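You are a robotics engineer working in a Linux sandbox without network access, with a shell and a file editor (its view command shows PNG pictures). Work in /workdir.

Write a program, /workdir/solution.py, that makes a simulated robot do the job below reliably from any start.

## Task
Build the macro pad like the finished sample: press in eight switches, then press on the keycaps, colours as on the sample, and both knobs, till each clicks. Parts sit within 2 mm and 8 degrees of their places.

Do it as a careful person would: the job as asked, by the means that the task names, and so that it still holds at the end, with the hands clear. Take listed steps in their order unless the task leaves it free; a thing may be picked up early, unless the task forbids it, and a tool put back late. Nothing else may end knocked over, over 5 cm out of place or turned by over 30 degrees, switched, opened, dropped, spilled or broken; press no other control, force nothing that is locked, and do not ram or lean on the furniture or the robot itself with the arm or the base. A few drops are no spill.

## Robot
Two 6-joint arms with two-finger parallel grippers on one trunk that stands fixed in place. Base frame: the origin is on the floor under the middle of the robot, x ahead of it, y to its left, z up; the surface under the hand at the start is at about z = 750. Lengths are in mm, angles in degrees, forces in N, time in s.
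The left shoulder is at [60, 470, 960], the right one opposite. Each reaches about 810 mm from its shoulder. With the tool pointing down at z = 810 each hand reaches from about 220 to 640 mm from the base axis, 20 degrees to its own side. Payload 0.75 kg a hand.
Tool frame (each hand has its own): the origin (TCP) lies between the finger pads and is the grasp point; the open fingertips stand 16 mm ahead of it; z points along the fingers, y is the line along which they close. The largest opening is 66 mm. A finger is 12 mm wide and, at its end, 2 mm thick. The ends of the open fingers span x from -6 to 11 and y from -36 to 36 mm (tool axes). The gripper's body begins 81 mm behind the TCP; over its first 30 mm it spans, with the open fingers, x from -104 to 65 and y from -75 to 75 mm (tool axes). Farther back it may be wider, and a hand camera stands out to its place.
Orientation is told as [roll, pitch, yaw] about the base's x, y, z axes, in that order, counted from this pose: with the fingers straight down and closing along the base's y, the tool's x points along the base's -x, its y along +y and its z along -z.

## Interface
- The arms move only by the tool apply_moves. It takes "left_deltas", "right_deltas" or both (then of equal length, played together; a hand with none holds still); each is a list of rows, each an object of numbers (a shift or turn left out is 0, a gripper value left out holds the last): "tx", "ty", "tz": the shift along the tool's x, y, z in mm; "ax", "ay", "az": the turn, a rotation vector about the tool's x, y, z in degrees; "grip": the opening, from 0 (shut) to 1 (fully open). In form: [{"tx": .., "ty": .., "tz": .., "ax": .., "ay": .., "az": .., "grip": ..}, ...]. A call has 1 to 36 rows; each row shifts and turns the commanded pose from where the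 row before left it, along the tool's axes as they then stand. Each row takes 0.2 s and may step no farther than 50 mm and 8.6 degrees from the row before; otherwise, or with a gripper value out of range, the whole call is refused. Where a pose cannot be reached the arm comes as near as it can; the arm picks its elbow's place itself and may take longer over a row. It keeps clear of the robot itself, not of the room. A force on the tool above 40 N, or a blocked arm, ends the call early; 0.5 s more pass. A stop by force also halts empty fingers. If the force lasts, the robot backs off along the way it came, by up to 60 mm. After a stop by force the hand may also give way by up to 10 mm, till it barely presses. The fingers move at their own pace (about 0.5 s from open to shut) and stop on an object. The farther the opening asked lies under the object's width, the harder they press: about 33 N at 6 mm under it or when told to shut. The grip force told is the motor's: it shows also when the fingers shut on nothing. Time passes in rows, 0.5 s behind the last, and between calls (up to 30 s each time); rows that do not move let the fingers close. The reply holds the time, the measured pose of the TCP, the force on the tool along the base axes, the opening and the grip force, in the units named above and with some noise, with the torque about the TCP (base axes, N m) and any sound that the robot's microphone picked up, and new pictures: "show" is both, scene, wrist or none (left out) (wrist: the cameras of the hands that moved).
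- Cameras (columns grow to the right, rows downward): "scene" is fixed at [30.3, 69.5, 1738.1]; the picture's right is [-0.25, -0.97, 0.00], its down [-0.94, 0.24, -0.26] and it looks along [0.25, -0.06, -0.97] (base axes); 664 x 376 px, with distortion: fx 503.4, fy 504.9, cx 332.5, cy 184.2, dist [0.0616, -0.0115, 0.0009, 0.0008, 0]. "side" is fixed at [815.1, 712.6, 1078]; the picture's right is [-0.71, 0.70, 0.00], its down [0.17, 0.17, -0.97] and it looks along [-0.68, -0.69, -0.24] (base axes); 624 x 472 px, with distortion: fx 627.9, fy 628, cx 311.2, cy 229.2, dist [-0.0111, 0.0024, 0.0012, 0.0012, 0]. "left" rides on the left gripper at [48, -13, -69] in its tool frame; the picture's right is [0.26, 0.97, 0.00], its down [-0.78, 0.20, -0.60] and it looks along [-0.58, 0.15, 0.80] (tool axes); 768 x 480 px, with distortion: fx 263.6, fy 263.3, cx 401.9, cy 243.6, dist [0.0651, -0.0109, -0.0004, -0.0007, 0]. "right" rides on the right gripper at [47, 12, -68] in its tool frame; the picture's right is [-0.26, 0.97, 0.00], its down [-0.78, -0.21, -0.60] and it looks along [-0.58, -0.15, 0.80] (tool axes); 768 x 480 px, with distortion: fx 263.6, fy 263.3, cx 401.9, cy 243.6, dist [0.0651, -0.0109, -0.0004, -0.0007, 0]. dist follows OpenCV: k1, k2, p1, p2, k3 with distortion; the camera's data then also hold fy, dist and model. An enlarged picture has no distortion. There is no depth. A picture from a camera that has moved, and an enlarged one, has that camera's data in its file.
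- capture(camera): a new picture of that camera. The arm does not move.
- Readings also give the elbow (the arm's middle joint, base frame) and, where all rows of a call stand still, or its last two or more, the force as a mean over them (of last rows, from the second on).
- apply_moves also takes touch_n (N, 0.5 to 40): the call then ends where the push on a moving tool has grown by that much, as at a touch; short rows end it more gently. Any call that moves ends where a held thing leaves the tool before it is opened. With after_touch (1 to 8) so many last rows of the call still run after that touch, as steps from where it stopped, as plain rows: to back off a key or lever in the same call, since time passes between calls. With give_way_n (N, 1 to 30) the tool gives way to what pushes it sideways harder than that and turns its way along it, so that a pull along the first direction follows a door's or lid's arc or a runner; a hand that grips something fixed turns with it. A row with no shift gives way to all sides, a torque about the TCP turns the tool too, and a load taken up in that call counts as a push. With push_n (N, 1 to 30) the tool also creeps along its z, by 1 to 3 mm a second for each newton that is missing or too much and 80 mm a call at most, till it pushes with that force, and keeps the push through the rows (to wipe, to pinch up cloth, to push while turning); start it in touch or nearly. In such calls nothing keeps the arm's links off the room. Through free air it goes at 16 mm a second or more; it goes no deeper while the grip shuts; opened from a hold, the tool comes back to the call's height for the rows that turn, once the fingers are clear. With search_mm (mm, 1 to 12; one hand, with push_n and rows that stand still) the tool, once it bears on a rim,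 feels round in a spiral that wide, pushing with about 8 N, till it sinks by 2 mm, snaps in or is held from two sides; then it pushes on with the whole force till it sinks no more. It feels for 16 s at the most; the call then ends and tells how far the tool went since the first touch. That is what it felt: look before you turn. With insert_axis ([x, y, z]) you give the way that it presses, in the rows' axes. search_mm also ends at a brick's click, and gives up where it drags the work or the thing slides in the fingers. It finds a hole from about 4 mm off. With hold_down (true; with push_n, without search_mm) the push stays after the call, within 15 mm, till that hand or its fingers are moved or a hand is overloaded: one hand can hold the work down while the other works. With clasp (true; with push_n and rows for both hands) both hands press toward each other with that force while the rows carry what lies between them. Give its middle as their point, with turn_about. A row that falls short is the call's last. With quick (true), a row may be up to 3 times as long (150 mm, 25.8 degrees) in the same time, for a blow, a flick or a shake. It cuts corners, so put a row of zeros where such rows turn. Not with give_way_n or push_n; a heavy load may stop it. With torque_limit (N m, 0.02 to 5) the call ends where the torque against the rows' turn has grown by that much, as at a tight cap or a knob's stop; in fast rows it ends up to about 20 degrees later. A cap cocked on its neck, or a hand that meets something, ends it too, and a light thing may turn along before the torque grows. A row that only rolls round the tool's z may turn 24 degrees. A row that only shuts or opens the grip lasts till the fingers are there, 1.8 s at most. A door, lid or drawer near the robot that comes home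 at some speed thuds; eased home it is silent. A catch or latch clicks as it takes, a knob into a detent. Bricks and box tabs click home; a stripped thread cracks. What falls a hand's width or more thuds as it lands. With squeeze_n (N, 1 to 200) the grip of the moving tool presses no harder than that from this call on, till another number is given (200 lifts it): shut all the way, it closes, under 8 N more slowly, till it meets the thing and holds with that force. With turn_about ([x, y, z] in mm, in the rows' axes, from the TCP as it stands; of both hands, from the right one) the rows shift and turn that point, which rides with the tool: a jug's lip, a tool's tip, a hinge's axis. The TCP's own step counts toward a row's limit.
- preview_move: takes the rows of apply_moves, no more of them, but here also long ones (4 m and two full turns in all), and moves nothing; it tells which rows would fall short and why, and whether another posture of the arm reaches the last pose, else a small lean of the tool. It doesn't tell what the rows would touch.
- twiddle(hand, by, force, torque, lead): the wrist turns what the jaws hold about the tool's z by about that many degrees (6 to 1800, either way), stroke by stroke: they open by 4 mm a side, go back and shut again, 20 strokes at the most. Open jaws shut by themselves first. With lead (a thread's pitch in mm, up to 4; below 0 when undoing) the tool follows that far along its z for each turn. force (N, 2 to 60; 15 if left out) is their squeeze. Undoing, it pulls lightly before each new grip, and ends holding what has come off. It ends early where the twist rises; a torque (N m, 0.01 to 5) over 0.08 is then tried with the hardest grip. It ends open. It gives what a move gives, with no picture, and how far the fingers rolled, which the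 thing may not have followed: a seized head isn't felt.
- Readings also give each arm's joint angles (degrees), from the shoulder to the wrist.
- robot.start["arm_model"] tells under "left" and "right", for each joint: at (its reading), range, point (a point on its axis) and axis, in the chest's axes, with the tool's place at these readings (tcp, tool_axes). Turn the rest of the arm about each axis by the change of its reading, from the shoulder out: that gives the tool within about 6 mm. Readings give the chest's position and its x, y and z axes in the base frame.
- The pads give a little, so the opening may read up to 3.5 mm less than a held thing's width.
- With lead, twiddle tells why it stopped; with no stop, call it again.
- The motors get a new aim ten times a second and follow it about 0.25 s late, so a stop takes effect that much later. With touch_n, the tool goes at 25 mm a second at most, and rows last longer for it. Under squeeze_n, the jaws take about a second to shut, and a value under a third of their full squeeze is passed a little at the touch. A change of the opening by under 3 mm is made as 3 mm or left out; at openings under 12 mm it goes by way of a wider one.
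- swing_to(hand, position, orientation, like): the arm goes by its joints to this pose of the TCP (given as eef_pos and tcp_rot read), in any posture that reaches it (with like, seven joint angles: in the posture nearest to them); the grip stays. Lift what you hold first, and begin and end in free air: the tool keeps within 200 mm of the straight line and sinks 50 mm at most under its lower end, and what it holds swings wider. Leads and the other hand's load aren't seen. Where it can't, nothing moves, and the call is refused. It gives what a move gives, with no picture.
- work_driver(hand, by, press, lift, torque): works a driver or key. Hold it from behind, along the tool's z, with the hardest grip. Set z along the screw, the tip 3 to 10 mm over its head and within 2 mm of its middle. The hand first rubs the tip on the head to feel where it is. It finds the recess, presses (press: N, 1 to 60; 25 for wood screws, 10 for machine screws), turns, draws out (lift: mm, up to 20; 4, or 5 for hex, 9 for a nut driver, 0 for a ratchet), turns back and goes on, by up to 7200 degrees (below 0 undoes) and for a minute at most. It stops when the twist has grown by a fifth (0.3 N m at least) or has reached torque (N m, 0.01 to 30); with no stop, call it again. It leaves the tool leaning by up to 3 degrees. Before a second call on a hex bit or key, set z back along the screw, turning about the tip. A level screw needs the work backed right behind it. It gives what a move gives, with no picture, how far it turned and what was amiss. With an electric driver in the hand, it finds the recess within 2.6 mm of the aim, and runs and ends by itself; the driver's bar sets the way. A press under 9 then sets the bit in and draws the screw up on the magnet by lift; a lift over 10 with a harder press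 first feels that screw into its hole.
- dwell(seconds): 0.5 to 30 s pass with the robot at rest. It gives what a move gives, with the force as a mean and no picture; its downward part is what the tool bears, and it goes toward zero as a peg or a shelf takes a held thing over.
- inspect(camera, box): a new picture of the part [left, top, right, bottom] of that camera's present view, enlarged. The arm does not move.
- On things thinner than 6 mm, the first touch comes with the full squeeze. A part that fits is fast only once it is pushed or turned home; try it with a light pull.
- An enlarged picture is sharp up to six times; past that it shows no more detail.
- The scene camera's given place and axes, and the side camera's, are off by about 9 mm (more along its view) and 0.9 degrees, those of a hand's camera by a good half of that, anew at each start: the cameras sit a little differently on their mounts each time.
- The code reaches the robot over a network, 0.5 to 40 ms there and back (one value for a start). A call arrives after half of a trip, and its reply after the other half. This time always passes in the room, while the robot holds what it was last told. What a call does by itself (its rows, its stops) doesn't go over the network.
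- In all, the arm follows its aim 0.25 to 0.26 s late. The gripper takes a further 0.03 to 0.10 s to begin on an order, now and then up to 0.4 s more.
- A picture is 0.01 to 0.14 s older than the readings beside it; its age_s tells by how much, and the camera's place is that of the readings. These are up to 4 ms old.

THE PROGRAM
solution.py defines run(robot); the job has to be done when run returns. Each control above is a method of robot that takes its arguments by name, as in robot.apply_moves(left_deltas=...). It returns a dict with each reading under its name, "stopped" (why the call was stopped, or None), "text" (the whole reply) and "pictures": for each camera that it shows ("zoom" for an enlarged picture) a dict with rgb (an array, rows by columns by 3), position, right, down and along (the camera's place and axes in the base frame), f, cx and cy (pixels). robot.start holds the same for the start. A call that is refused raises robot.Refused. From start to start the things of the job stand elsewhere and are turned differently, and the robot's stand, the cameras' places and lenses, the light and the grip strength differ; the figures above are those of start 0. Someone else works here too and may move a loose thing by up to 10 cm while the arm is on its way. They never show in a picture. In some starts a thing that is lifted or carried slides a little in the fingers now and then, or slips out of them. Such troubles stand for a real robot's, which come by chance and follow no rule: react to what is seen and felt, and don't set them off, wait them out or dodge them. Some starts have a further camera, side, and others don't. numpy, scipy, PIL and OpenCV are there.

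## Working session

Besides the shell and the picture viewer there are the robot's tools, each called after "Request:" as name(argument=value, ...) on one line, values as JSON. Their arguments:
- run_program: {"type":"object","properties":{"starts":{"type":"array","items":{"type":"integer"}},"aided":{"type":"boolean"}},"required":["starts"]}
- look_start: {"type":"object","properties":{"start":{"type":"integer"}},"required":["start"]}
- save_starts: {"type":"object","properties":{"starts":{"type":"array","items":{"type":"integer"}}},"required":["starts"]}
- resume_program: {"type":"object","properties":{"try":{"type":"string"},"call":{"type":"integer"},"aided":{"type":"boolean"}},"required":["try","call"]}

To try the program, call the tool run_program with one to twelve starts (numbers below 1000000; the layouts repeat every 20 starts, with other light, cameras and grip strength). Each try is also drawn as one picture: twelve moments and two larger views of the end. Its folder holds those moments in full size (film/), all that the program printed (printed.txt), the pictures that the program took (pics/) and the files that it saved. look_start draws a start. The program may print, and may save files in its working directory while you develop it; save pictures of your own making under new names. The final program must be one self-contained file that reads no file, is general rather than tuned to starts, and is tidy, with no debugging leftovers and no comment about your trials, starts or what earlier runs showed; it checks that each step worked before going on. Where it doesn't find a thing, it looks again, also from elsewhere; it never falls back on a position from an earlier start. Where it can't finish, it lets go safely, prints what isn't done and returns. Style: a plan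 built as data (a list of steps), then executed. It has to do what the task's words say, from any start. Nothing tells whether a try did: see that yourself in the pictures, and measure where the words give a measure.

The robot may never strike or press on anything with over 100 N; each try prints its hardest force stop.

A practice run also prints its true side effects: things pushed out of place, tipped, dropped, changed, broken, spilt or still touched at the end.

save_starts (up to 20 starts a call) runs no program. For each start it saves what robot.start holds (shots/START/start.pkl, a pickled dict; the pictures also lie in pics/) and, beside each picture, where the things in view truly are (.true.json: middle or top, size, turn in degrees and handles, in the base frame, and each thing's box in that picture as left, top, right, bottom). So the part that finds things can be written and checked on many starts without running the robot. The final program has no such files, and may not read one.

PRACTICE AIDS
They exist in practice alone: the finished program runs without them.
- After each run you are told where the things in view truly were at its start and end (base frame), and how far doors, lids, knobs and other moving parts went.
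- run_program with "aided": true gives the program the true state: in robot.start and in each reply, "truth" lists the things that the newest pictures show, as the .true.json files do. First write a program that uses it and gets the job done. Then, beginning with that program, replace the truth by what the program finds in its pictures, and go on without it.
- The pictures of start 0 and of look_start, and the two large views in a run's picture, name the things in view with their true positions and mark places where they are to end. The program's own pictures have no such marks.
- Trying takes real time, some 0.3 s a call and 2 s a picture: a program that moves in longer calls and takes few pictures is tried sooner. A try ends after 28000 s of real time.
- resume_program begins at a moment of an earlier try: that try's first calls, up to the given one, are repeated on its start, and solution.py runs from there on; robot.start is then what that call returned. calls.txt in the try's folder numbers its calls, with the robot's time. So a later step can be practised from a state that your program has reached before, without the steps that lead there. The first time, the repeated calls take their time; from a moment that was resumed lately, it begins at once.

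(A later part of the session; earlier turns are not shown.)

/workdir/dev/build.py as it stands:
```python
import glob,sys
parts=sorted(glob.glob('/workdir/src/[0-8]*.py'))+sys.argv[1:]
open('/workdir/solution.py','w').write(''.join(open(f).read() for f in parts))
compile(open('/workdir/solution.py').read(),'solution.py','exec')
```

```bash
cd /workdir && cat src/80_job.py
```

```text
# ---------------------------------------------------------------- doing the job

HANDOVER = 7.0  # the strain that it is worth to spare a part the way by the other hand
TOO_AWKWARD = 60.0
MIDDLE = np.array([330.0, 0.0, DESK])  # where both hands reach
NUDGES = [(0, 0), (0, 0), (0.9, 0), (-0.9, 0), (0, 0.8), (0, -0.8)]  # of the aim, for each try at a seat
PRESSES = (3, 6, 9, 12, 16, 20, 25, 30)


@dataclass
class Load:
    """A part in a hand."""
    arm: Arm
    part: Part
    pose: np.ndarray  # in the tool's frame
    origin: np.ndarray  # the tool's pose when it took the part

    def blockers(self):
        return [(self.part.shape, self.arm.tool @ self.pose)]

    @property
    def foot(self):
        """The middle of the part's underside, in the tool's frame."""
        return self.pose[:3, 3]

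    @property
    def held(self):
        width = HANDLING[self.part.shape].width
        return width - 3.5 < self.arm.opening < width + 2


class Job:
    def __init__(self, robot):
        self.bench = Bench(robot)
        self.load = None
        self.heard = 0  # the clicks that came before the last part was brought to its seat
        self.silent = []  # the seats whose parts sit flush without having clicked

    # ------------------------------------------------ the steps of the plan

    def calibrate(self):
        self.bench.calibrate()

    def read_sample(self):
        self.bench.colours = self.bench.read_colours(SAMPLE)

    def find_parts(self):
        self.bench.search(ALL_SEATS)

    def mount(self, seat):
        """Bring a part to the seat and press it till it clicks."""
        if seat not in self.bench.filled:
            self.pick(*self.fetch(seat))
            self.insert(seat)
        if not self.clicked:
            self.press(seat)
        self.heard = self.bench.clicks

    def compare(self):
        """See that the pad looks like the sample."""
        unlike = np.linalg.norm(self.bench.read_colours(CASE) - self.bench.colours, axis=1) > SAME_COLOUR
        if unlike.any():
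            raise Trouble(f"caps {(np.flatnonzero(unlike) + 1).tolist()} don't look like the sample's")

    def withdraw(self):
        for arm in self.bench.arms:
            arm.park()

    def recover(self):
        self.put_back()
        self.bench.check_pads()

    def put_back(self):
        """Lift the hands clear, and put back what is held."""
        for arm in self.bench.arms:
            arm.rise()
        load = self.load
        if load and load.held:
            self.set_down(load.origin)
        elif load:
            here, back = load.arm.tool[:3, 3], gap(load.arm.tool, load.origin)[:3]
            self.bench.lose(load.part, here + min(0.5 * norm(back), 60) * unit(back))
            self.load = None

    # ------------------------------------------------ getting a part into the hand

    def fetch(self, seat):
        """Choose a part and a route to the seat. First clear the pads, and set a part upright or hand it over."""
        bench, shape = self.bench, seat.shape
        for _ in range(8):
            bench.search([seat])
            parts = [part for part in bench.loose if bench.suits(part, seat)]
            if not parts:
                raise Lost(f"no part was found for {seat}")
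            strays = [part for part in bench.loose if bench.floor(part.centre) > DESK and part.setbacks < 4]
            parts = strays or [part for part in parts if part.setbacks < 3] or parts
            ready = [part for part in parts if is_plumb(part.pose) and bench.suits(part, seat)]
            if not ready:
                self.tip_over(min(parts, key=lambda part: part.setbacks))
                continue
            around = [(SAMPLE, bench.pads[SAMPLE]), *bench.mounted()]
            ends = ways(bench.arms, shape, seat.turns(bench.pads[CASE]), NARROW, around)
            offers = []
            for part in ready:
                starts = ways(bench.arms, shape, all_sides(shape, part.pose), WIDE, bench.obstacles(part))
                direct = best_route(starts, ends, 2)
                detour = easiest(starts) + 2 * easiest(ends) + HANDOVER * 3 ** part.handovers
                offers.append((min(direct.strain, detour) + 5 * part.setbacks, part, direct, detour, starts))
            total, part, direct, detour, starts = min(offers, key=lambda offer: offer[0])
            part.setbacks += 1
            if not np.isfinite(total):
                raise Unreachable(f"no hand can bring a part to {seat}")
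            if direct.strain <= detour:
                return part, direct
            self.hand_over(part, starts, ends)
        raise Trouble(f"no part could be made ready for {seat}")

    def hand_over(self, part, starts, ends):
        """Stand a part where it can be taken with the grasp that its seat calls for."""
        bench, shape = self.bench, part.shape
        arm = bench.use(min(starts, key=lambda key: starts[key][0])[0])
        offers = []
        for worry, spot in bench.free_spots(arm, MIDDLE, bench.arms):
            for yaw in [0] if shape is KNOB else [0, 30, 60]:
                there = ways(bench.arms, shape, all_sides(shape, flat_pose(spot, yaw)), WIDE, bench.obstacles(part))
                route = best_route(starts, there)
                offers.append((worry + route.strain + best_route(there, ends, 2).strain, route))
        total, route = min(offers, key=lambda offer: offer[0], default=(np.inf, None))
        part.handovers += 1
        if not np.isfinite(total):
            raise Unreachable(f"there is no place to hand a {shape.name} over")
        self.pick(part, route)
        self.set_down(route.end @ hold(shape, route.lean))
        part.setbacks = 0

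    def tip_over(self, part):
        """Move a part to a bare place. One that has fallen is turned a quarter on the way, by the hand's lean."""
        bench, shape = self.bench, part.shape
        opening, obstacles, offers = HANDLING[shape].width + WIDE, bench.obstacles(part), []
        for arm, start, (lean, then) in itertools.product(bench.arms, all_sides(shape, part.pose), TIPPING_LEANS):
            after = hold(shape, then) @ inv(start @ hold(shape, lean)) @ part.pose
            if lean == then or after[2, 2] > part.pose[2, 2] + 0.3 and not stands(part.pose):
                effort = strain(arm, start @ hold(shape, lean), opening, obstacles) + 40 * (lean == then)
                effort += 60 * abs(part.pose[:3, 2] @ start[:3, 1])  # jaws that close across its tilt hold it badly
                offers.append((effort, Route(effort, arm, lean, start, None), then))
        offers = sorted((offer for offer in offers if np.isfinite(offer[0])), key=lambda offer: offer[0])
        part.setbacks += 1
        if not offers:
            raise Unreachable(f"no hand can take the stray {shape.name}")
        _, route, then = offers[min(part.setbacks, len(offers)) - 1]
        near = np.clip(part.centre, MIDDLE - [0, 150, 0], MIDDLE + [60, 350, 0])
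        ends = [(worry, flat_pose(spot + 3 * UP, yaw) @ hold(shape, then)) for worry, spot
                in bench.free_spots(bench.use(route.arm), near, [route.arm]) for yaw in range(0, 360, 30)]
        total, end = min(((worry + strain(route.arm, T, opening, obstacles), T) for worry, T in ends),
                         key=lambda offer: offer[0], default=(np.inf, None))
        if not np.isfinite(total):
            raise Unreachable(f"there is no place to tip a {shape.name} over")
        self.pick(part, route)
        self.set_down(end)
        part.setbacks = 0

    def confirm(self, arm, part):
        """See from close by that the part is still there, and that it is what it seemed."""
        shape, before = part.shape, part.pose
        if beyond_pad(self.bench.pads[CASE], part.centre) < 0 and not self.bench.see_case(arm):
            raise Lost("the case has been moved")
        guesses = [before, *tilted(shape, before, 18, 6)]
        if shape is KNOB:
            guesses.append(before @ pose(2 * shape.centre, rot([180, 0, 0])))
        view, fit = self.bench.see(arm, shape, guesses, reach=7, depths=(-3, 0, 3) if shape is KNOB else (0,))
        other_cap = shape is CAP and (lettering(view, fit.pose) > 0.06 or norm(hue(view, fit.pose) - part.colour) > 0.7)
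        if margin(shape, fit) < -0.08 or other_cap:
            self.bench.lose(part, part.centre)
            raise Lost(f"the {shape.name} isn't where it was seen")
        part.pose = settled(shape, fit.pose)
        self.bench.vet(part)
        if angle(before[:3, 2], fit.pose[:3, 2]) > 40 or is_plumb(before) != is_plumb(fit.pose):
            raise Trouble(f"the {shape.name} lies another way than it seemed")

    def grasp_pose(self, part, route):
        """The tool's pose for taking a part, with the fingertips clear of what it stands on."""
        T = grasp_frame(part.shape, part.pose, yaw_of(route.start)) @ hold(part.shape, route.lean)
        lowest = apply(T, finger_points(HANDLING[part.shape].width + WIDE))[:, 2].min()
        return shifted(T, max(0.0, self.bench.floor(part.centre) + 1.5 - lowest) * UP)

    def straddle(self, part, route):
        """Lower the open fingers around a part."""
        arm, shape, tip = route.arm, part.shape, fingertip(route.lean)
        arm.go(shifted(self.grasp_pose(part, route), 12 * UP), fine=True)
        for attempt in range(4):
            _, fit = self.bench.see(arm, shape, [part.pose])
            if margin(shape, fit) < -0.2:
                raise Lost(f"the {shape.name} isn't seen between the fingers")
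            part.pose = settled(shape, fit.pose)
            self.bench.vet(part)
            grasp = self.grasp_pose(part, route)
            miss = apply(grasp, tip) - apply(arm.tool, tip)
            if norm(miss[:2]) < 1.2 + 0.6 * attempt and abs(miss[2]) < 0.3 + 0.6 * attempt:
                return
            if attempt:
                arm.lift(10)
            self.descend(arm, grasp, tip, 0, 1.0)
            for above in (1.2, 0.2):
                arm.lower(tip, apply(grasp, tip)[2] + above)
        raise Blocked(f"the fingers don't get down around the {shape.name}")

    def pick(self, part, route):
        arm, shape = self.bench.use(route.arm), part.shape
        arm.travel(arm.posture(shifted(self.grasp_pose(part, route), 30 * UP)), HIGH, grip=HANDLING[shape].width + WIDE)
        self.confirm(arm, part)
        self.straddle(part, route)
        if not is_plumb(part.pose) or self.bench.floor(part.centre) > DESK:  # it may not give way to the first finger
            arm.set_grip(0, squeeze_n=8)
        arm.set_grip(0, squeeze_n=SQUEEZE)
        squared = grasp_frame(shape, part.pose, yaw_of(route.start))
        held = inv(arm.tool) @ (squared if is_plumb(part.pose) else part.pose)
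        load = Load(arm, part, shifted(held, [0, -apply(held, shape.centre)[1], 0]), arm.tool)
        if not load.held:
            arm.set_grip(HANDLING[shape].width + WIDE)
            raise Trouble(f"the fingers didn't close on the {shape.name}'s sides")
        self.load, part.setbacks = load, 1
        self.bench.loose.remove(part)

    def see_load(self):
        """Measure how the part sits in the fingers."""
        load, shape = self.load, self.load.part.shape
        middle = load.arm.tool @ load.pose @ pose(shape.centre)
        for turns, reach in (((0,), 2.0), ((0, -15, 15, -30, 30), 6.0)):
            guesses = [middle @ pose(0, rot([0, turn, 0])) @ pose(-shape.centre) for turn in turns]
            _, fit = self.bench.see(load.arm, shape, guesses, reach=reach, depths=(0,) if reach < 3 else (-3, 0, 3))
            if fit.score > SURE[shape] - 0.08:
                break
        if fit.score < SURE[shape] - 0.2 or not load.held:
            raise Lost(f"the {shape.name} isn't seen in the fingers")
        load.pose = inv(load.arm.tool) @ fit.pose

    def let_go(self):
        """Take the weight off the part, open the fingers a little, and rise."""
        arm = self.load.arm
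        arm.send([arm.aim_for(arm.q, 0)])
        opening, self.load = arm.opening, None
        arm.set_grip(opening + NARROW)
        arm.lift(30)

    def set_down(self, T):
        """Lower the tool through the pose T until its part touches down, and let the part go."""
        load, arm, part = self.load, self.load.arm, self.load.part
        points = np.vstack([apply(load.pose, part.shape.corners), finger_points(arm.opening)])
        lowest = points[apply(T, points)[:, 2].argmin()]
        floor = self.bench.floor(apply(T, lowest))
        T = shifted(T, (floor - apply(T, lowest)[2]) * UP)
        arm.travel(arm.posture(shifted(T, 25 * UP)), LOW)
        arm.go(shifted(T, 8 * UP), fine=True)
        arm.lower(lowest, floor - 1, 2, 4)
        self.bench.leave(part, arm.tool @ load.pose, is_plumb(arm.tool @ load.pose))
        self.let_go()

    # ------------------------------------------------ getting it home

    @property
    def clicked(self):
        return self.bench.clicks > self.heard

    def seat_goal(self, seat):
        """The turn of the seat that suits the way the part is held."""
        load = self.load
        now = load.arm.tool @ load.pose
        options = [(strain(load.arm, P @ inv(load.pose), load.arm.opening, []) + angle(P[:3, 0], now[:3, 0]) / 40, P)
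                   for P in seat.turns(self.bench.pads[CASE])]
        effort, goal = min(options, key=lambda way: way[0])
        if effort > TOO_AWKWARD:
            raise Unreachable(f"{seat} can't be reached with the part held like this")
        tips = apply(inv(self.bench.pads[CASE]) @ goal @ inv(load.pose), finger_points(load.arm.opening))
        if tips[:, 2].min() + HANDLING[seat.shape].entered < 1:
            raise Trouble("the part sits too deep in the fingers")
        return goal

    def insert(self, seat):
        """Lower the held part into its seat, and let it go only once it has gone in."""
        load, arm, rim = self.load, self.load.arm, HANDLING[seat.shape].rim
        hovering, self.heard = False, self.bench.clicks
        for nudge in NUDGES:
            if not hovering:
                arm.travel(arm.posture(shifted(self.seat_goal(seat), (rim + 30) * UP) @ inv(load.pose)), LOW)
            self.see_load()
            hovering = self.bench.see_case(arm, load.blockers)
            if hovering:
                goal = self.seat_goal(seat) @ pose([*nudge, 0])
                try:
                    self.descend(arm, goal @ inv(load.pose), load.foot, rim - 0.5, 0.55)
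                except Blocked:
                    self.bench.leads.append(goal[:3, 3])
                    raise
                if self.push_in(goal):
                    self.bench.filled[seat] = load.part
                    self.let_go()
                    return
                arm.lift(12)
        raise Trouble(f"the part doesn't go into {seat}")

    @staticmethod
    def descend(arm, T, point, height, slack):
        """Hover just over the tool's pose T, so that on lowering its point passes that high over where it is at T."""
        spot = apply(T, point) + height * UP
        drop = arm.drop(point)
        arm.go(shifted(T, height * UP - 3.5 * drop), fine=True)
        arm.line_up(point, spot, 3.5, slack * np.array([1, 1, 1.1, 1.25, 1.5, 1.75, 2]))

    def push_in(self, goal):
        """Lower the held part toward its place and lean on it; returns whether it has found its way in."""
        load, arm, handling = self.load, self.load.arm, HANDLING[self.load.part.shape]

        def height():
            return apply(arm.tool, load.foot)[2] - goal[2, 3]

        with contextlib.suppress(Trouble):
            arm.lower(load.foot, goal[2, 3] + handling.rim - 2.5, 0, 3)
            arm.lower(load.foot, goal[2, 3] + height() - 1.5, 3)
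            if load.part.shape is KNOB and height() < handling.entered:
                arm.go(shifted(goal, UP) @ inv(load.pose), pace=3)
            for force in handling.pushes:
                if self.clicked or force > 9 and height() > handling.entered:
                    break
                arm.lower(load.foot, np.inf, force)
        if self.clicked:
            return True
        self.see_load()
        landed = inv(goal) @ arm.tool @ load.pose
        return is_plumb(landed) and height() < handling.entered - 1.5 * (abs(landed[:2, 3]).max() > 1.3)

    def pressing_way(self, seat, turn):
        """The arm, the tool's turn and its tip for pressing a part; if it does, as the hand is now but for a turn."""
        bench = self.bench
        top = apply(seat.pose(bench.pads[CASE]), seat.shape.height * UP)
        around, offers = [(SAMPLE, bench.pads[SAMPLE]), *bench.mounted(seat)], []
        for arm, lean, yaw in itertools.product(bench.arms, LEANS, range(-180, 180, 30)):
            R, tip = tool_turn(yaw_of(arm.tool) + 180 + turn + yaw, lean), fingertip(lean)
            effort = strain(arm, pose(top - R @ tip, R), 0, around) + abs(lean) / 20
            offers.append((effort + abs(yaw) / 60 + 3 * arm.parked, arm, R, tip))
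        return min(offers, key=lambda offer: offer[0])[1:]

    def press(self, seat):
        """Press a part that rests in its seat home with the shut fingertips."""
        bench, shape = self.bench, seat.shape
        for turn, highest in ((0, 3.8), (0, 3.0), (90, 2.2), (-90, 2.2)):
            arm, R, tip = self.pressing_way(seat, turn)
            above = pose(apply(seat.pose(bench.pads[CASE]), (shape.height + 22) * UP) - R @ tip, R)
            offset = gap(bench.use(arm).tool, above)
            if norm(offset[:3]) > 15 or norm(offset[3:]) > 10:
                arm.travel(arm.posture(above), LOW, grip=HANDLING[shape].width + NARROW)
            if not bench.see_case(arm):
                raise Lost("the case has been moved")
            self.check_seated(arm, seat, highest)
            top = apply(seat.pose(bench.pads[CASE]), shape.height * UP)
            arm.go(pose(top + 16 * UP - R @ tip, R), grip=0, squeeze_n=10)
            self.descend(arm, pose(top - R @ tip, R), tip, 3.5, 1.0)
            with contextlib.suppress(Trouble):
                arm.lower(tip, top[2] + 1, 0, 3)
                for force in itertools.takewhile(lambda _: not self.clicked, PRESSES):
                    arm.lower(tip, np.inf, force)
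            arm.lift(30)
            if self.clicked:
                return
            arm.set_grip(HANDLING[shape].width + NARROW)
        self.silent.append(seat)

    def check_seated(self, arm, seat, highest):
        """A part that doesn't rest squarely in its seat counts as a loose one again."""
        bench, shape = self.bench, seat.shape
        rest = seat.pose(bench.pads[CASE])
        beside = [(other, T) for other, T in bench.mounted() if norm(gap(T, rest)[:2]) > 1]
        guesses = [shifted(rest, 1.5 * UP), shifted(rest, 5 * UP), *tilted(shape, shifted(rest, 3 * UP), 20, 8)]
        _, fit = bench.see(arm, shape, guesses, beside, 4)
        off = apply(inv(rest), fit.pose[:3, 3])
        if fit.score < SURE[shape] - 0.1 or norm(off[:2]) > 2 or off[2] > highest or angle(fit.pose[:3, 2], UP) > 14:
            bench.leave(bench.filled.pop(seat), fit.pose, margin(shape, fit) > 0.05)
            raise Trouble(f"the part doesn't sit in {seat}")


@dataclass
class Step:
    title: str
    action: object  # a method of Job
    arguments: tuple = ()
    tries: int = 3


PLAN = [Step("calibrate the hands", Job.calibrate),
        Step("read the sample's colours", Job.read_sample),
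        Step("find the parts", Job.find_parts),
        *[Step(f"press home {seat}", Job.mount, (seat,), 10) for seat in ALL_SEATS],
        Step("compare the pad with the sample", Job.compare)]
ENDING = [Step("put down what is held", Job.put_back), Step("take the hands away", Job.withdraw)]


def carry_out(job, step):
    """Try a step until it works; returns whether it did."""
    for attempt in range(step.tries):
        try:
            if attempt:
                job.recover()
            step.action(job, *step.arguments)
            return True
        except (Trouble, np.linalg.LinAlgError) as trouble:
            print(f"{step.title}: {trouble}")
    return False


def run(robot):
    job = Job(robot)
    left = list(itertools.dropwhile(lambda step: carry_out(job, step), PLAN))
    left += [step for step in ENDING if not carry_out(job, step)]
    undone = [f"hear {seat} click" for seat in job.silent] + [step.title for step in left]
    print("Not done: " + "; ".join(undone) if undone else "The macro pad is built.")
```

```bash
cd /workdir && cat dev/trace.py dev/dbg.py dev/lg.sh && python3 dev/build.py dev/dbg.py dev/trace.py && wc -l solution.py
```

```text
# ---- dev tracing
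import functools,traceback
_J=[None]; _T=[0.0]; _F={}
CAP_T=1700
class Capped(Exception): pass
def now(): return _T[0]
def fmt(T): return f'{T[:3,3].round(1)} yaw {yaw_of(T):.0f} tilt {angle(T[:3,2],UP):.0f}'
def wrap_(cls,name,before=None,after=None):
    old=cls.__dict__[name]; static=isinstance(old,staticmethod); fn=old.__func__ if static else old
    @functools.wraps(fn)
    def new(*a,**k):
        if before: before(*a,**k)
        r=fn(*a,**k)
        if after: after(r,*a,**k)
        return r
    setattr(cls,name,staticmethod(new) if static else new)
wrap_(Job,'__init__',after=lambda r,s,robot:_J.__setitem__(0,s))
_calls=[0]
def _call(reply,s,control,**k):
    _calls[0]+=1
    if 't' in reply: _T[0]=reply['t']
    if s.side+'_ft_force' in reply: _F[s.side]=np.array(reply[s.side+'_ft_force'])
    e=[l for l in reply['text'].split('\n') if l.startswith('heard')]
    if e or reply['stopped']: print('   !!',now(),e,reply['stopped'],s.tool[:3,3].round())
    if now()>CAP_T: raise Capped()
wrap_(Arm,'call',after=_call)
wrap_(Arm,'resync',before=lambda s:print('   resync',s.side,now(),sys._getframe(3).f_code.co_name))
def _cal(r,s,arm,*a): print('calibrated',arm.side,'t',now(),'n',len(arm.chain.sightings),'misfit',round(arm.chain.misfit,1),arm.chain.errors[:12])
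wrap_(Bench,'calibrate_arm',after=_cal)
wrap_(Bench,'calibrate',after=lambda r,s:print('pads',{k.name:fmt(v) for k,v in s.pads.items()},'frame',gap(pose(),s.arms[0].chain.frame)))
wrap_(Bench,'read_colours',after=lambda r,s,pad:print('colours',r.round(2).tolist()))
def _srch(r,s,seats):
    if len(seats)>1:
        print('search done t',now(),'lacking',[str(x) for x in s.lacking(seats)])
        for p in s.loose: print('   ',p.shape.name,fmt(p.pose),'m %.2f'%p.margin,p.colour if p.shape is CAP else '')
wrap_(Bench,'search',after=_srch)
wrap_(Bench,'scan',before=lambda s,c,d,t,th:print('scan',np.round(c),d,t,th,'t',now(),'loose',len(s.loose)))
_ident=identify
def identify(view,point,floor,blockers,astray=(),*a,**k):
    sh,f=_ident(view,point,floor,blockers,astray,*a,**k)
    if astray or _J[0].bench.filled: snap(view,[(sh,f.pose)],f'id {sh.name} {f.score:.2f} v{f.visible:.2f} {f.pose[:3,3].round()} t{angle(f.pose[:3,2],UP):.0f}',blockers,more=f'at {np.round(point)} fl {floor}')
    return sh,f
_spots=spots
def spots(view,centre,half,*a):
    r=_spots(view,centre,half,*a)
    if a: snap(view,[(KNOB,flat_pose(p-KNOB.centre)) for p,m in r[:14]],'spots',more=str(np.round(centre)))
    return r
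def _see(r,s,arm,shape,guesses,blockers=(),*a,**k):
    v,f=r; who=sys._getframe(2).f_code.co_name
    snap(v,[(shape,f.pose)],f'{who} {shape.name} {f.score:.2f} v{f.visible:.2f}',arm.fingers+list(blockers),keep=margin(shape,f)<0 or not stands(f.pose),more=f'{fmt(f.pose)} moved {gap(guesses[0],f.pose).round(1)} t {now()}')
wrap_(Bench,'see',after=_see)
_learn=Chain.learn
def learn(s,q,view,shape,fit,mark):
    b=_J[0].bench
    _learn(s,q,view,shape,fit,mark)
    if b.colours is not None and len(b.colours): snap(view,[(shape,fit.pose)],f'{shape.name} {fit.score:.2f} v{fit.visible:.2f}',b.mounted(),keep=fit.score<.45,more=f'{fmt(fit.pose)} moved {gap(b.pads[CASE],fit.pose).round(2)} sd {np.sqrt(np.diag(fit.spread)).round(2)}')
    else: snap(view,[(shape,fit.pose)],f'cal {shape.name} {fit.score:.2f} v{fit.visible:.2f}',keep=False,more=f'{fmt(fit.pose)} misfit {s.misfit:.1f}')
Chain.learn=learn
wrap_(Bench,'find_pad_again',before=lambda s,arm,shape,*a:(snap(arm.look(),[(shape,s.pads[shape])],'LOST PAD')),after=lambda r,s,arm,shape,*a:print('FOUND PAD',fmt(s.pads[shape])))
wrap_(Job,'pick',before=lambda s,p,r:print(f'PICK {p.shape.name} {fmt(p.pose)} by {r.arm.side} lean {r.lean} yaw {yaw_of(r.start):.0f} strain {r.strain:.1f} t {now()} call {_calls[0]}'),after=lambda _,s,p,r:print('   held',s.load.arm.opening,(s.load.pose[:3,3]-inv(hold(p.shape,r.lean))[:3,3]).round(1),'t',now()))
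wrap_(Job,'set_down',before=lambda s,T:print('PUT',T[:3,3].round(),'lean %.0f'%angle(T[:3,2],-UP),'part',fmt(T@s.load.pose),'t',now()))
_tr=[0]
def _rec(s):
    _tr[0]+=1; print('RECOVER t',now(),'call',_calls[0],[(a.tool[:3,3].round(),a.opening) for a in s.bench.arms])
    if _tr[0]>12: raise Capped()
wrap_(Job,'recover',before=_rec)
_seat=[None]
wrap_(Job,'insert',before=lambda s,seat:(_seat.__setitem__(0,seat),print('INSERT',seat,'t',now())))
wrap_(Job,'press',before=lambda s,seat:(_seat.__setitem__(0,seat),print('PRESS',seat,'t',now())))
def _low(r,s,point,level,force=0,steps=2):
    who=sys._getframe(2).f_code.co_name; p=apply(s.tool,point)
    if who=='straddle': print(f'     sank {p[2]-level:.2f}'); return
    if who!='set_down': p=apply(inv(_seat[0].pose(_J[0].bench.pads[CASE])),p)
    print(f'     F{force} at {p[0]:.2f} {p[1]:.2f} {p[2]:.2f} f {_F[s.side]} op {s.opening}')
wrap_(Arm,'lower',after=_low)
_t=[0]
def _lu(r,s,point,spot,height,slacks):
    p=apply(s.tool,point); print(f'     lined miss {(p+(p[2]-spot[2])*s.drop(point)-spot)[:2].round(2)} h {p[2]-spot[2]:.1f} tries {(now()-_t[0])/1.7:.1f} stretch {s.chain.stretch(s.tool):.0f} tilt {angle(s.tool[:3,2],-UP):.0f} lag {(s.lag-USUAL_LAG)[:,:3].round(1).tolist()}')
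wrap_(Arm,'line_up',before=lambda s,*a:_t.__setitem__(0,now()),after=_lu)
wrap_(Bench,'free_spots',after=lambda r,s,*a:print('spots',[(round(float(w),1),p[:2].round().tolist()) for w,p in r]))
_run=run
def run(robot):
    try: _run(robot)
    except Capped: print('CAPPED')
    except Exception: print(traceback.format_exc()); raise
    print('END t',now(),'calls',_calls[0],'clicks',_J[0].bench.clicks)


# ---- dev layer
import sys,pickle,time
sys.stdout=open('log.txt','w',buffering=1)
np.set_printoptions(suppress=True,linewidth=220,precision=2)
_N=[0]
def snap(view,items,txt='',blockers=(),keep=True,more=''):
    im=view.rgb[...,::-1].copy()
    for k,(shape,T) in enumerate(items):
        rows=shape.samples(T,view.eye); P=apply(T,rows[:,:3]); P=P[~view.covered(P,[b for b in blockers if b[1] is not T])]
        for u in view.project(P):
            if abs(u).max()<5000: cv2.circle(im,(int(u[0]*16),int(u[1]*16)),15,[(0,255,0),(255,0,255),(255,255,0)][k%3],-1,cv2.LINE_AA,4)
    _N[0]+=1; txt=f'{_N[0]} '+txt
    cv2.putText(im,txt,(3,18),0,.6,(0,0,0),3);cv2.putText(im,txt,(3,18),0,.6,(255,255,0))
    cv2.imwrite(f's{_N[0]:03d}.jpg',im)
    if keep: pickle.dump(dict(pic=dict(rgb=view.rgb,f=view.f,cx=view.centre[0],cy=view.centre[1]),camera=view.camera,items=[(s.name,T) for s,T in items],blockers=[(s.name,T) for s,T in blockers],txt=txt),open(f's{_N[0]:03d}.pkl','wb'))
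    print('  snap',txt,more)
def extra(reply):
    return ' | '.join(l for l in reply['text'].split('\n') if not l.startswith(('left','right','chest','t:')))
#!/bin/bash
# summary of a run's logs
for d in runs/$1*; do echo "=== $d"; grep -v "snap \|^     \|^scan\|^    [a-z]\|resync\|^   held\|^INSERT\|^PRESS\|^PICK\|^PUT\|^spots\|heard: snap'\] None\|^colours" $d/log.txt | cut -c1-${2:-170} | tail -${3:-30}; done
2180 solution.py
```

Request:
run_program(starts=[61,66])

```text
start 61: the program ran to its end; ended at 1703 s after 1337 calls; force stops 0; side effects: pad knob is still touched; picture: runs/032_start61/film.png
truly, at the start (base frame, mm): macro pad case middle [505.0, 42.0, 765.0], turned -92.0 degrees; key switch middle [609.0, 232.0, 758.0], turned -176.0 degrees; red blank keycap middle [468.0, -247.0, 755.0], turned -120.0 degrees; key switch middle [596.0, -28.0, 758.0], turned -116.0 degrees; white blank keycap middle [474.0, -291.0, 755.0], turned 139.0 degrees; key switch middle [422.0, 10.0, 758.0], turned -102.0 degrees; teal blank keycap middle [420.0, -297.0, 755.0], turned 58.0 degrees; key switch middle [332.0, 64.0, 758.0], turned -79.0 degrees; yellow blank keycap middle [414.0, 69.0, 755.0], turned -178.0 degrees; key switch middle [604.0, 112.0, 758.0], turned -44.0 degrees; teal blank keycap middle [395.0, -191.0, 760.0], turned 143.0 degrees; key switch middle [375.0, -83.0, 763.0], turned 36.0 degrees; yellow blank keycap middle [376.0, 156.0, 755.0], turned 47.0 degrees; key switch middle [484.0, 322.0, 758.0], turned 123.0 degrees; white blank keycap middle [385.0, 7.0, 755.0], turned 132.0 degrees; key switch middle [345.0, 105.0, 758.0], turned 170.0 degrees
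truly, at the end (base frame, mm): macro pad case middle [508.0, 44.0, 765.0], turned -92.0 degrees; key switch middle [481.0, 33.0, 771.0], turned 88.0 degrees; red blank keycap middle [536.0, 88.0, 779.0], turned -2.0 degrees; key switch middle [535.0, 31.0, 771.0], turned 178.0 degrees; white blank keycap middle [481.0, 52.0, 779.0], turned 88.0 degrees; key switch middle [481.0, 52.0, 771.0], turned 178.0 degrees; teal blank keycap middle [535.0, 50.0, 779.0], turned -3.0 degrees; key switch middle [536.0, 88.0, 771.0], turned -2.0 degrees; yellow blank keycap middle [535.0, 31.0, 779.0], turned -3.0 degrees; key switch middle [536.0, 69.0, 771.0], turned -92.0 degrees; teal blank keycap middle [482.0, 90.0, 779.0], turned 90.0 degrees; key switch middle [535.0, 50.0, 771.0], turned -2.0 degrees; yellow blank keycap middle [482.0, 71.0, 779.0], turned 88.0 degrees; key switch middle [482.0, 90.0, 771.0], turned -92.0 degrees; white blank keycap middle [536.0, 69.0, 779.0], turned 180.0 degrees; key switch middle [482.0, 71.0, 771.0], turned -92.0 degrees

start 66: the program ran to its end; ended at 1191 s after 1011 calls; force stops 0; side effects: none; picture: runs/032_start66/film.png
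truly, at the start (base frame, mm): macro pad case middle [391.0, 165.0, 765.0], turned -172.0 degrees; key switch middle [321.0, 353.0, 758.0], turned 98.0 degrees; red blank keycap middle [360.0, -19.0, 760.0], turned 34.0 degrees; key switch middle [298.0, 298.0, 758.0], turned -22.0 degrees; white blank keycap middle [360.0, 71.0, 760.0], turned 149.0 degrees; key switch middle [597.0, 379.0, 758.0], turned -141.0 degrees; teal blank keycap middle [423.0, -120.0, 755.0], turned -127.0 degrees; key switch middle [330.0, 455.0, 758.0], turned 61.0 degrees; yellow blank keycap middle [504.0, 216.0, 755.0], turned 122.0 degrees; key switch middle [388.0, 561.0, 758.0], turned 162.0 degrees; teal blank keycap middle [329.0, -148.0, 755.0], turned -61.0 degrees; key switch middle [512.0, 135.0, 758.0], turned -80.0 degrees; yellow blank keycap middle [322.0, -82.0, 760.0], turned 116.0 degrees; key switch middle [482.0, 277.0, 758.0], turned -135.0 degrees; white blank keycap middle [328.0, 254.0, 755.0], turned -175.0 degrees; key switch middle [418.0, 259.0, 758.0], turned -35.0 degrees
truly, at the end (base frame, mm): macro pad case middle [387.0, 168.0, 765.0], turned -175.0 degrees; key switch middle [373.0, 194.0, 771.0], turned 95.0 degrees; red blank keycap middle [435.0, 145.0, 779.0], turned -84.0 degrees; key switch middle [435.0, 145.0, 771.0], turned -85.0 degrees; white blank keycap middle [416.0, 144.0, 779.0], turned 6.0 degrees; key switch middle [430.0, 199.0, 771.0], turned -175.0 degrees; teal blank keycap middle [397.0, 142.0, 779.0], turned -85.0 degrees; key switch middle [397.0, 142.0, 771.0], turned 5.0 degrees; yellow blank keycap middle [411.0, 197.0, 779.0], turned 95.0 degrees; key switch middle [416.0, 144.0, 771.0], turned 95.0 degrees;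 teal blank keycap middle [430.0, 199.0, 779.0], turned 6.0 degrees; key switch middle [378.0, 140.0, 771.0], turned -85.0 degrees; yellow blank keycap middle [378.0, 140.0, 779.0], turned -174.0 degrees; key switch middle [392.0, 196.0, 771.0], turned -175.0 degrees; white blank keycap middle [392.0, 196.0, 779.0], turned -175.0 degrees; key switch middle [411.0, 197.0, 771.0], turned -85.0 degrees
```

```bash
cd /workdir && dev/lg.sh 032 200 60; grep -h sank runs/032*/log.txt | awk '{printf "%s ", $2} END{print ""}'
```

```text
=== runs/032_start61
calibrated left t 22.7 n 8 misfit 2.1 [ 0.02  0.07 -0.15 -1.84 -0.11  0.18  0.51  6.69 -7.2   0.13 -0.05 -0.34]
calibrated right t 42.6 n 8 misfit 5.4 [-0.   -0.1  -0.32 -0.81 -2.56  2.95 -0.95  3.36  4.64  0.69  0.07  0.7 ]
pads {'case': '[514.4  44.4 768. ] yaw -91 tilt 0', 'sample': '[ 512.4 -144.3  768. ] yaw -90 tilt 0'} frame [ 3.65  1.67  0.    0.    0.   -0.44]
search done t 161.7 lacking []
press home switch 2: the part doesn't go into switch 2
RECOVER t 321.9 call 311 [(array([489.,  75., 799.]), 14.4), (array([ 268., -469., 1002.]), 65.9)]
FOUND PAD [513.9  44.4 768. ] yaw -92 tilt 0
FOUND PAD [ 512.  -143.8  768. ] yaw -90 tilt 0
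press home switch 5: something is in the left hand's way
RECOVER t 495.4 call 445 [(array([387., -87., 786.]), 30.1), (array([ 268., -469., 1002.]), 65.9)]
FOUND PAD [513.4  44.7 768. ] yaw -92 tilt 0
FOUND PAD [ 512.1 -143.6  768. ] yaw -90 tilt 0
press home cap 3: the fingers don't get down around the cap
RECOVER t 964.0 call 803 [(array([394.,   9., 772.]), 32.3), (array([ 271., -470., 1005.]), 65.9)]
FOUND PAD [514.   44.6 768. ] yaw -92 tilt 0
FOUND PAD [ 511.8 -143.4  768. ] yaw -90 tilt 0
press home cap 5: the part doesn't sit in cap 5
RECOVER t 1223.2 call 978 [(array([543.,  88., 819.]), 22.7), (array([ 269., -470., 1006.]), 65.9)]
FOUND PAD [514.6  44.5 768. ] yaw -92 tilt 0
FOUND PAD [ 511.6 -143.2  768. ] yaw -90 tilt 0
press home cap 6: cap 6 can't be reached with the part held like this
RECOVER t 1354.5 call 1085 [(array([539.,  76., 825.]), 16.3), (array([ 269., -470., 1006.]), 65.9)]
FOUND PAD [514.3  44.8 768. ] yaw -92 tilt 0
FOUND PAD [ 511.8 -143.4  768. ] yaw -90 tilt 0
press home cap 7: cap 7 can't be reached with the part held like this
RECOVER t 1502.0 call 1198 [(array([541.,  58., 825.]), 16.3), (array([ 269., -472., 1004.]), 65.9)]
FOUND PAD [515.   44.5 768. ] yaw -92 tilt 0
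FOUND PAD [ 511.7 -143.2  768. ] yaw -90 tilt 0
press home cap 7: cap 7 can't be reached with the part held like this
RECOVER t 1552.0 call 1232 [(array([541.,  57., 822.]), 16.6), (array([ 269., -472., 1004.]), 65.9)]
FOUND PAD [514.9  44.8 768. ] yaw -92 tilt 0
FOUND PAD [ 511.6 -143.4  768. ] yaw -90 tilt 0
CAPPED
END t 1702.5 calls 1337 clicks 16
=== runs/032_start66
calibrated left t 21.9 n 8 misfit 2.7 [-0.02 -0.19  0.1  -4.48  2.39 -0.36 -3.26  4.53 10.12 -0.32  0.21  0.14]
calibrated right t 44.6 n 8 misfit 2.7 [ 0.    0.03 -0.18  0.11  1.58  0.58  1.05  1.94  7.65  0.35  0.48  0.69]
pads {'case': '[387. 171. 768.] yaw -171 tilt 0', 'sample': '[451.   11.6 768. ] yaw -89 tilt 0'} frame [-4.59 -2.32  0.    0.    0.   -0.42]
search done t 161.1 lacking []
press home switch 6: the switch isn't where it was seen
RECOVER t 365.0 call 367 [(array([324., 457., 804.]), 29.9), (array([ 270., -468., 1005.]), 66.0)]
FOUND PAD [386.4 171.4 768. ] yaw -171 tilt 0
FOUND PAD [450.   11.8 768. ] yaw -89 tilt 0
press home cap 1: the cap isn't where it was seen
RECOVER t 531.6 call 501 [(array([ 268.,  471., 1006.]), 66.0), (array([ 419., -115.,  796.]), 32.0)]
FOUND PAD [386.4 171.5 768. ] yaw -171 tilt 0
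FOUND PAD [450.5  12.2 768. ] yaw -89 tilt 0
press home knob 1: the fingers don't get down around the knob
RECOVER t 1079.6 call 915 [(array([522., 290., 770.]), 34.0), (array([ 268., -469., 1004.]), 66.0)]
FOUND PAD [386.5 171.7 768. ] yaw -171 tilt 0
FOUND PAD [450.3  12.2 768. ] yaw -89 tilt 0
The macro pad is built.
END t 1191.0 calls 1011 clicks 18
0.78 -0.43 0.84 -0.54 -1.81 -1.21 -0.18 -1.66 -0.81 -0.51 -1.72 -0.82 1.24 1.34 0.87 -0.85 0.34 -1.44 1.72 -1.26 -1.67 -0.78 0.04 0.02 -1.09 -0.59 -1.63 -2.55 -0.63 0.05 1.60 -0.25 -0.56 -0.56 0.09 0.70 -0.06 0.56 -1.57 -0.57 -0.18 0.62 -0.41 -0.41 0.38 1.38 0.63 1.62 2.15 2.55 1.32 0.92 -0.04 0.50 0.05 -0.27 -1.17 -1.39 -0.22 0.38 -1.62 -0.43 1.49 0.25 -1.21 -0.30 -0.26 0.45 -1.32 -2.11 -1.77 -1.27 -1.23 -0.23 -0.98 -0.08 1.60 -0.09 1.29 1.89 0.39 0.77 2.82 1.88 0.57 1.46 0.08 1.00 -0.50 0.40 0.52 -0.09 0.24 -0.15 -1.34 -1.56 -1.36 -1.68 -0.51 -0.41 -1.69 -1.85 -0.47 -0.84 -1.52 -1.29 0.11 -0.15 -1.48 -1.16 -1.17 -0.45 0.68 -0.16 -0.06 -0.21 -0.02 -0.18 -0.61 -0.19 0.35 1.35 1.65 1.05 0.80 0.01 -0.46 -0.35 -0.04 0.16 0.77 1.77 1.43 1.22 -0.03 0.97 1.01 -0.56 -0.64 -0.90 -0.89 -1.37 -0.28 0.42 0.95 -0.06 -0.70 -1.61 -0.10 -0.67 0.54 -2.71 -0.09 -0.07 -0.15 0.18 -0.16 0.41 -1.27 -0.49 0.00 -1.85 -1.43 -0.61 -1.62 -0.92 0.47 1.07 0.28 -0.10 -2.28 -2.09 -2.17 -3.62 -1.93 -2.65 -0.85 -0.34 -0.19 0.49 -0.34 -0.64 
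```

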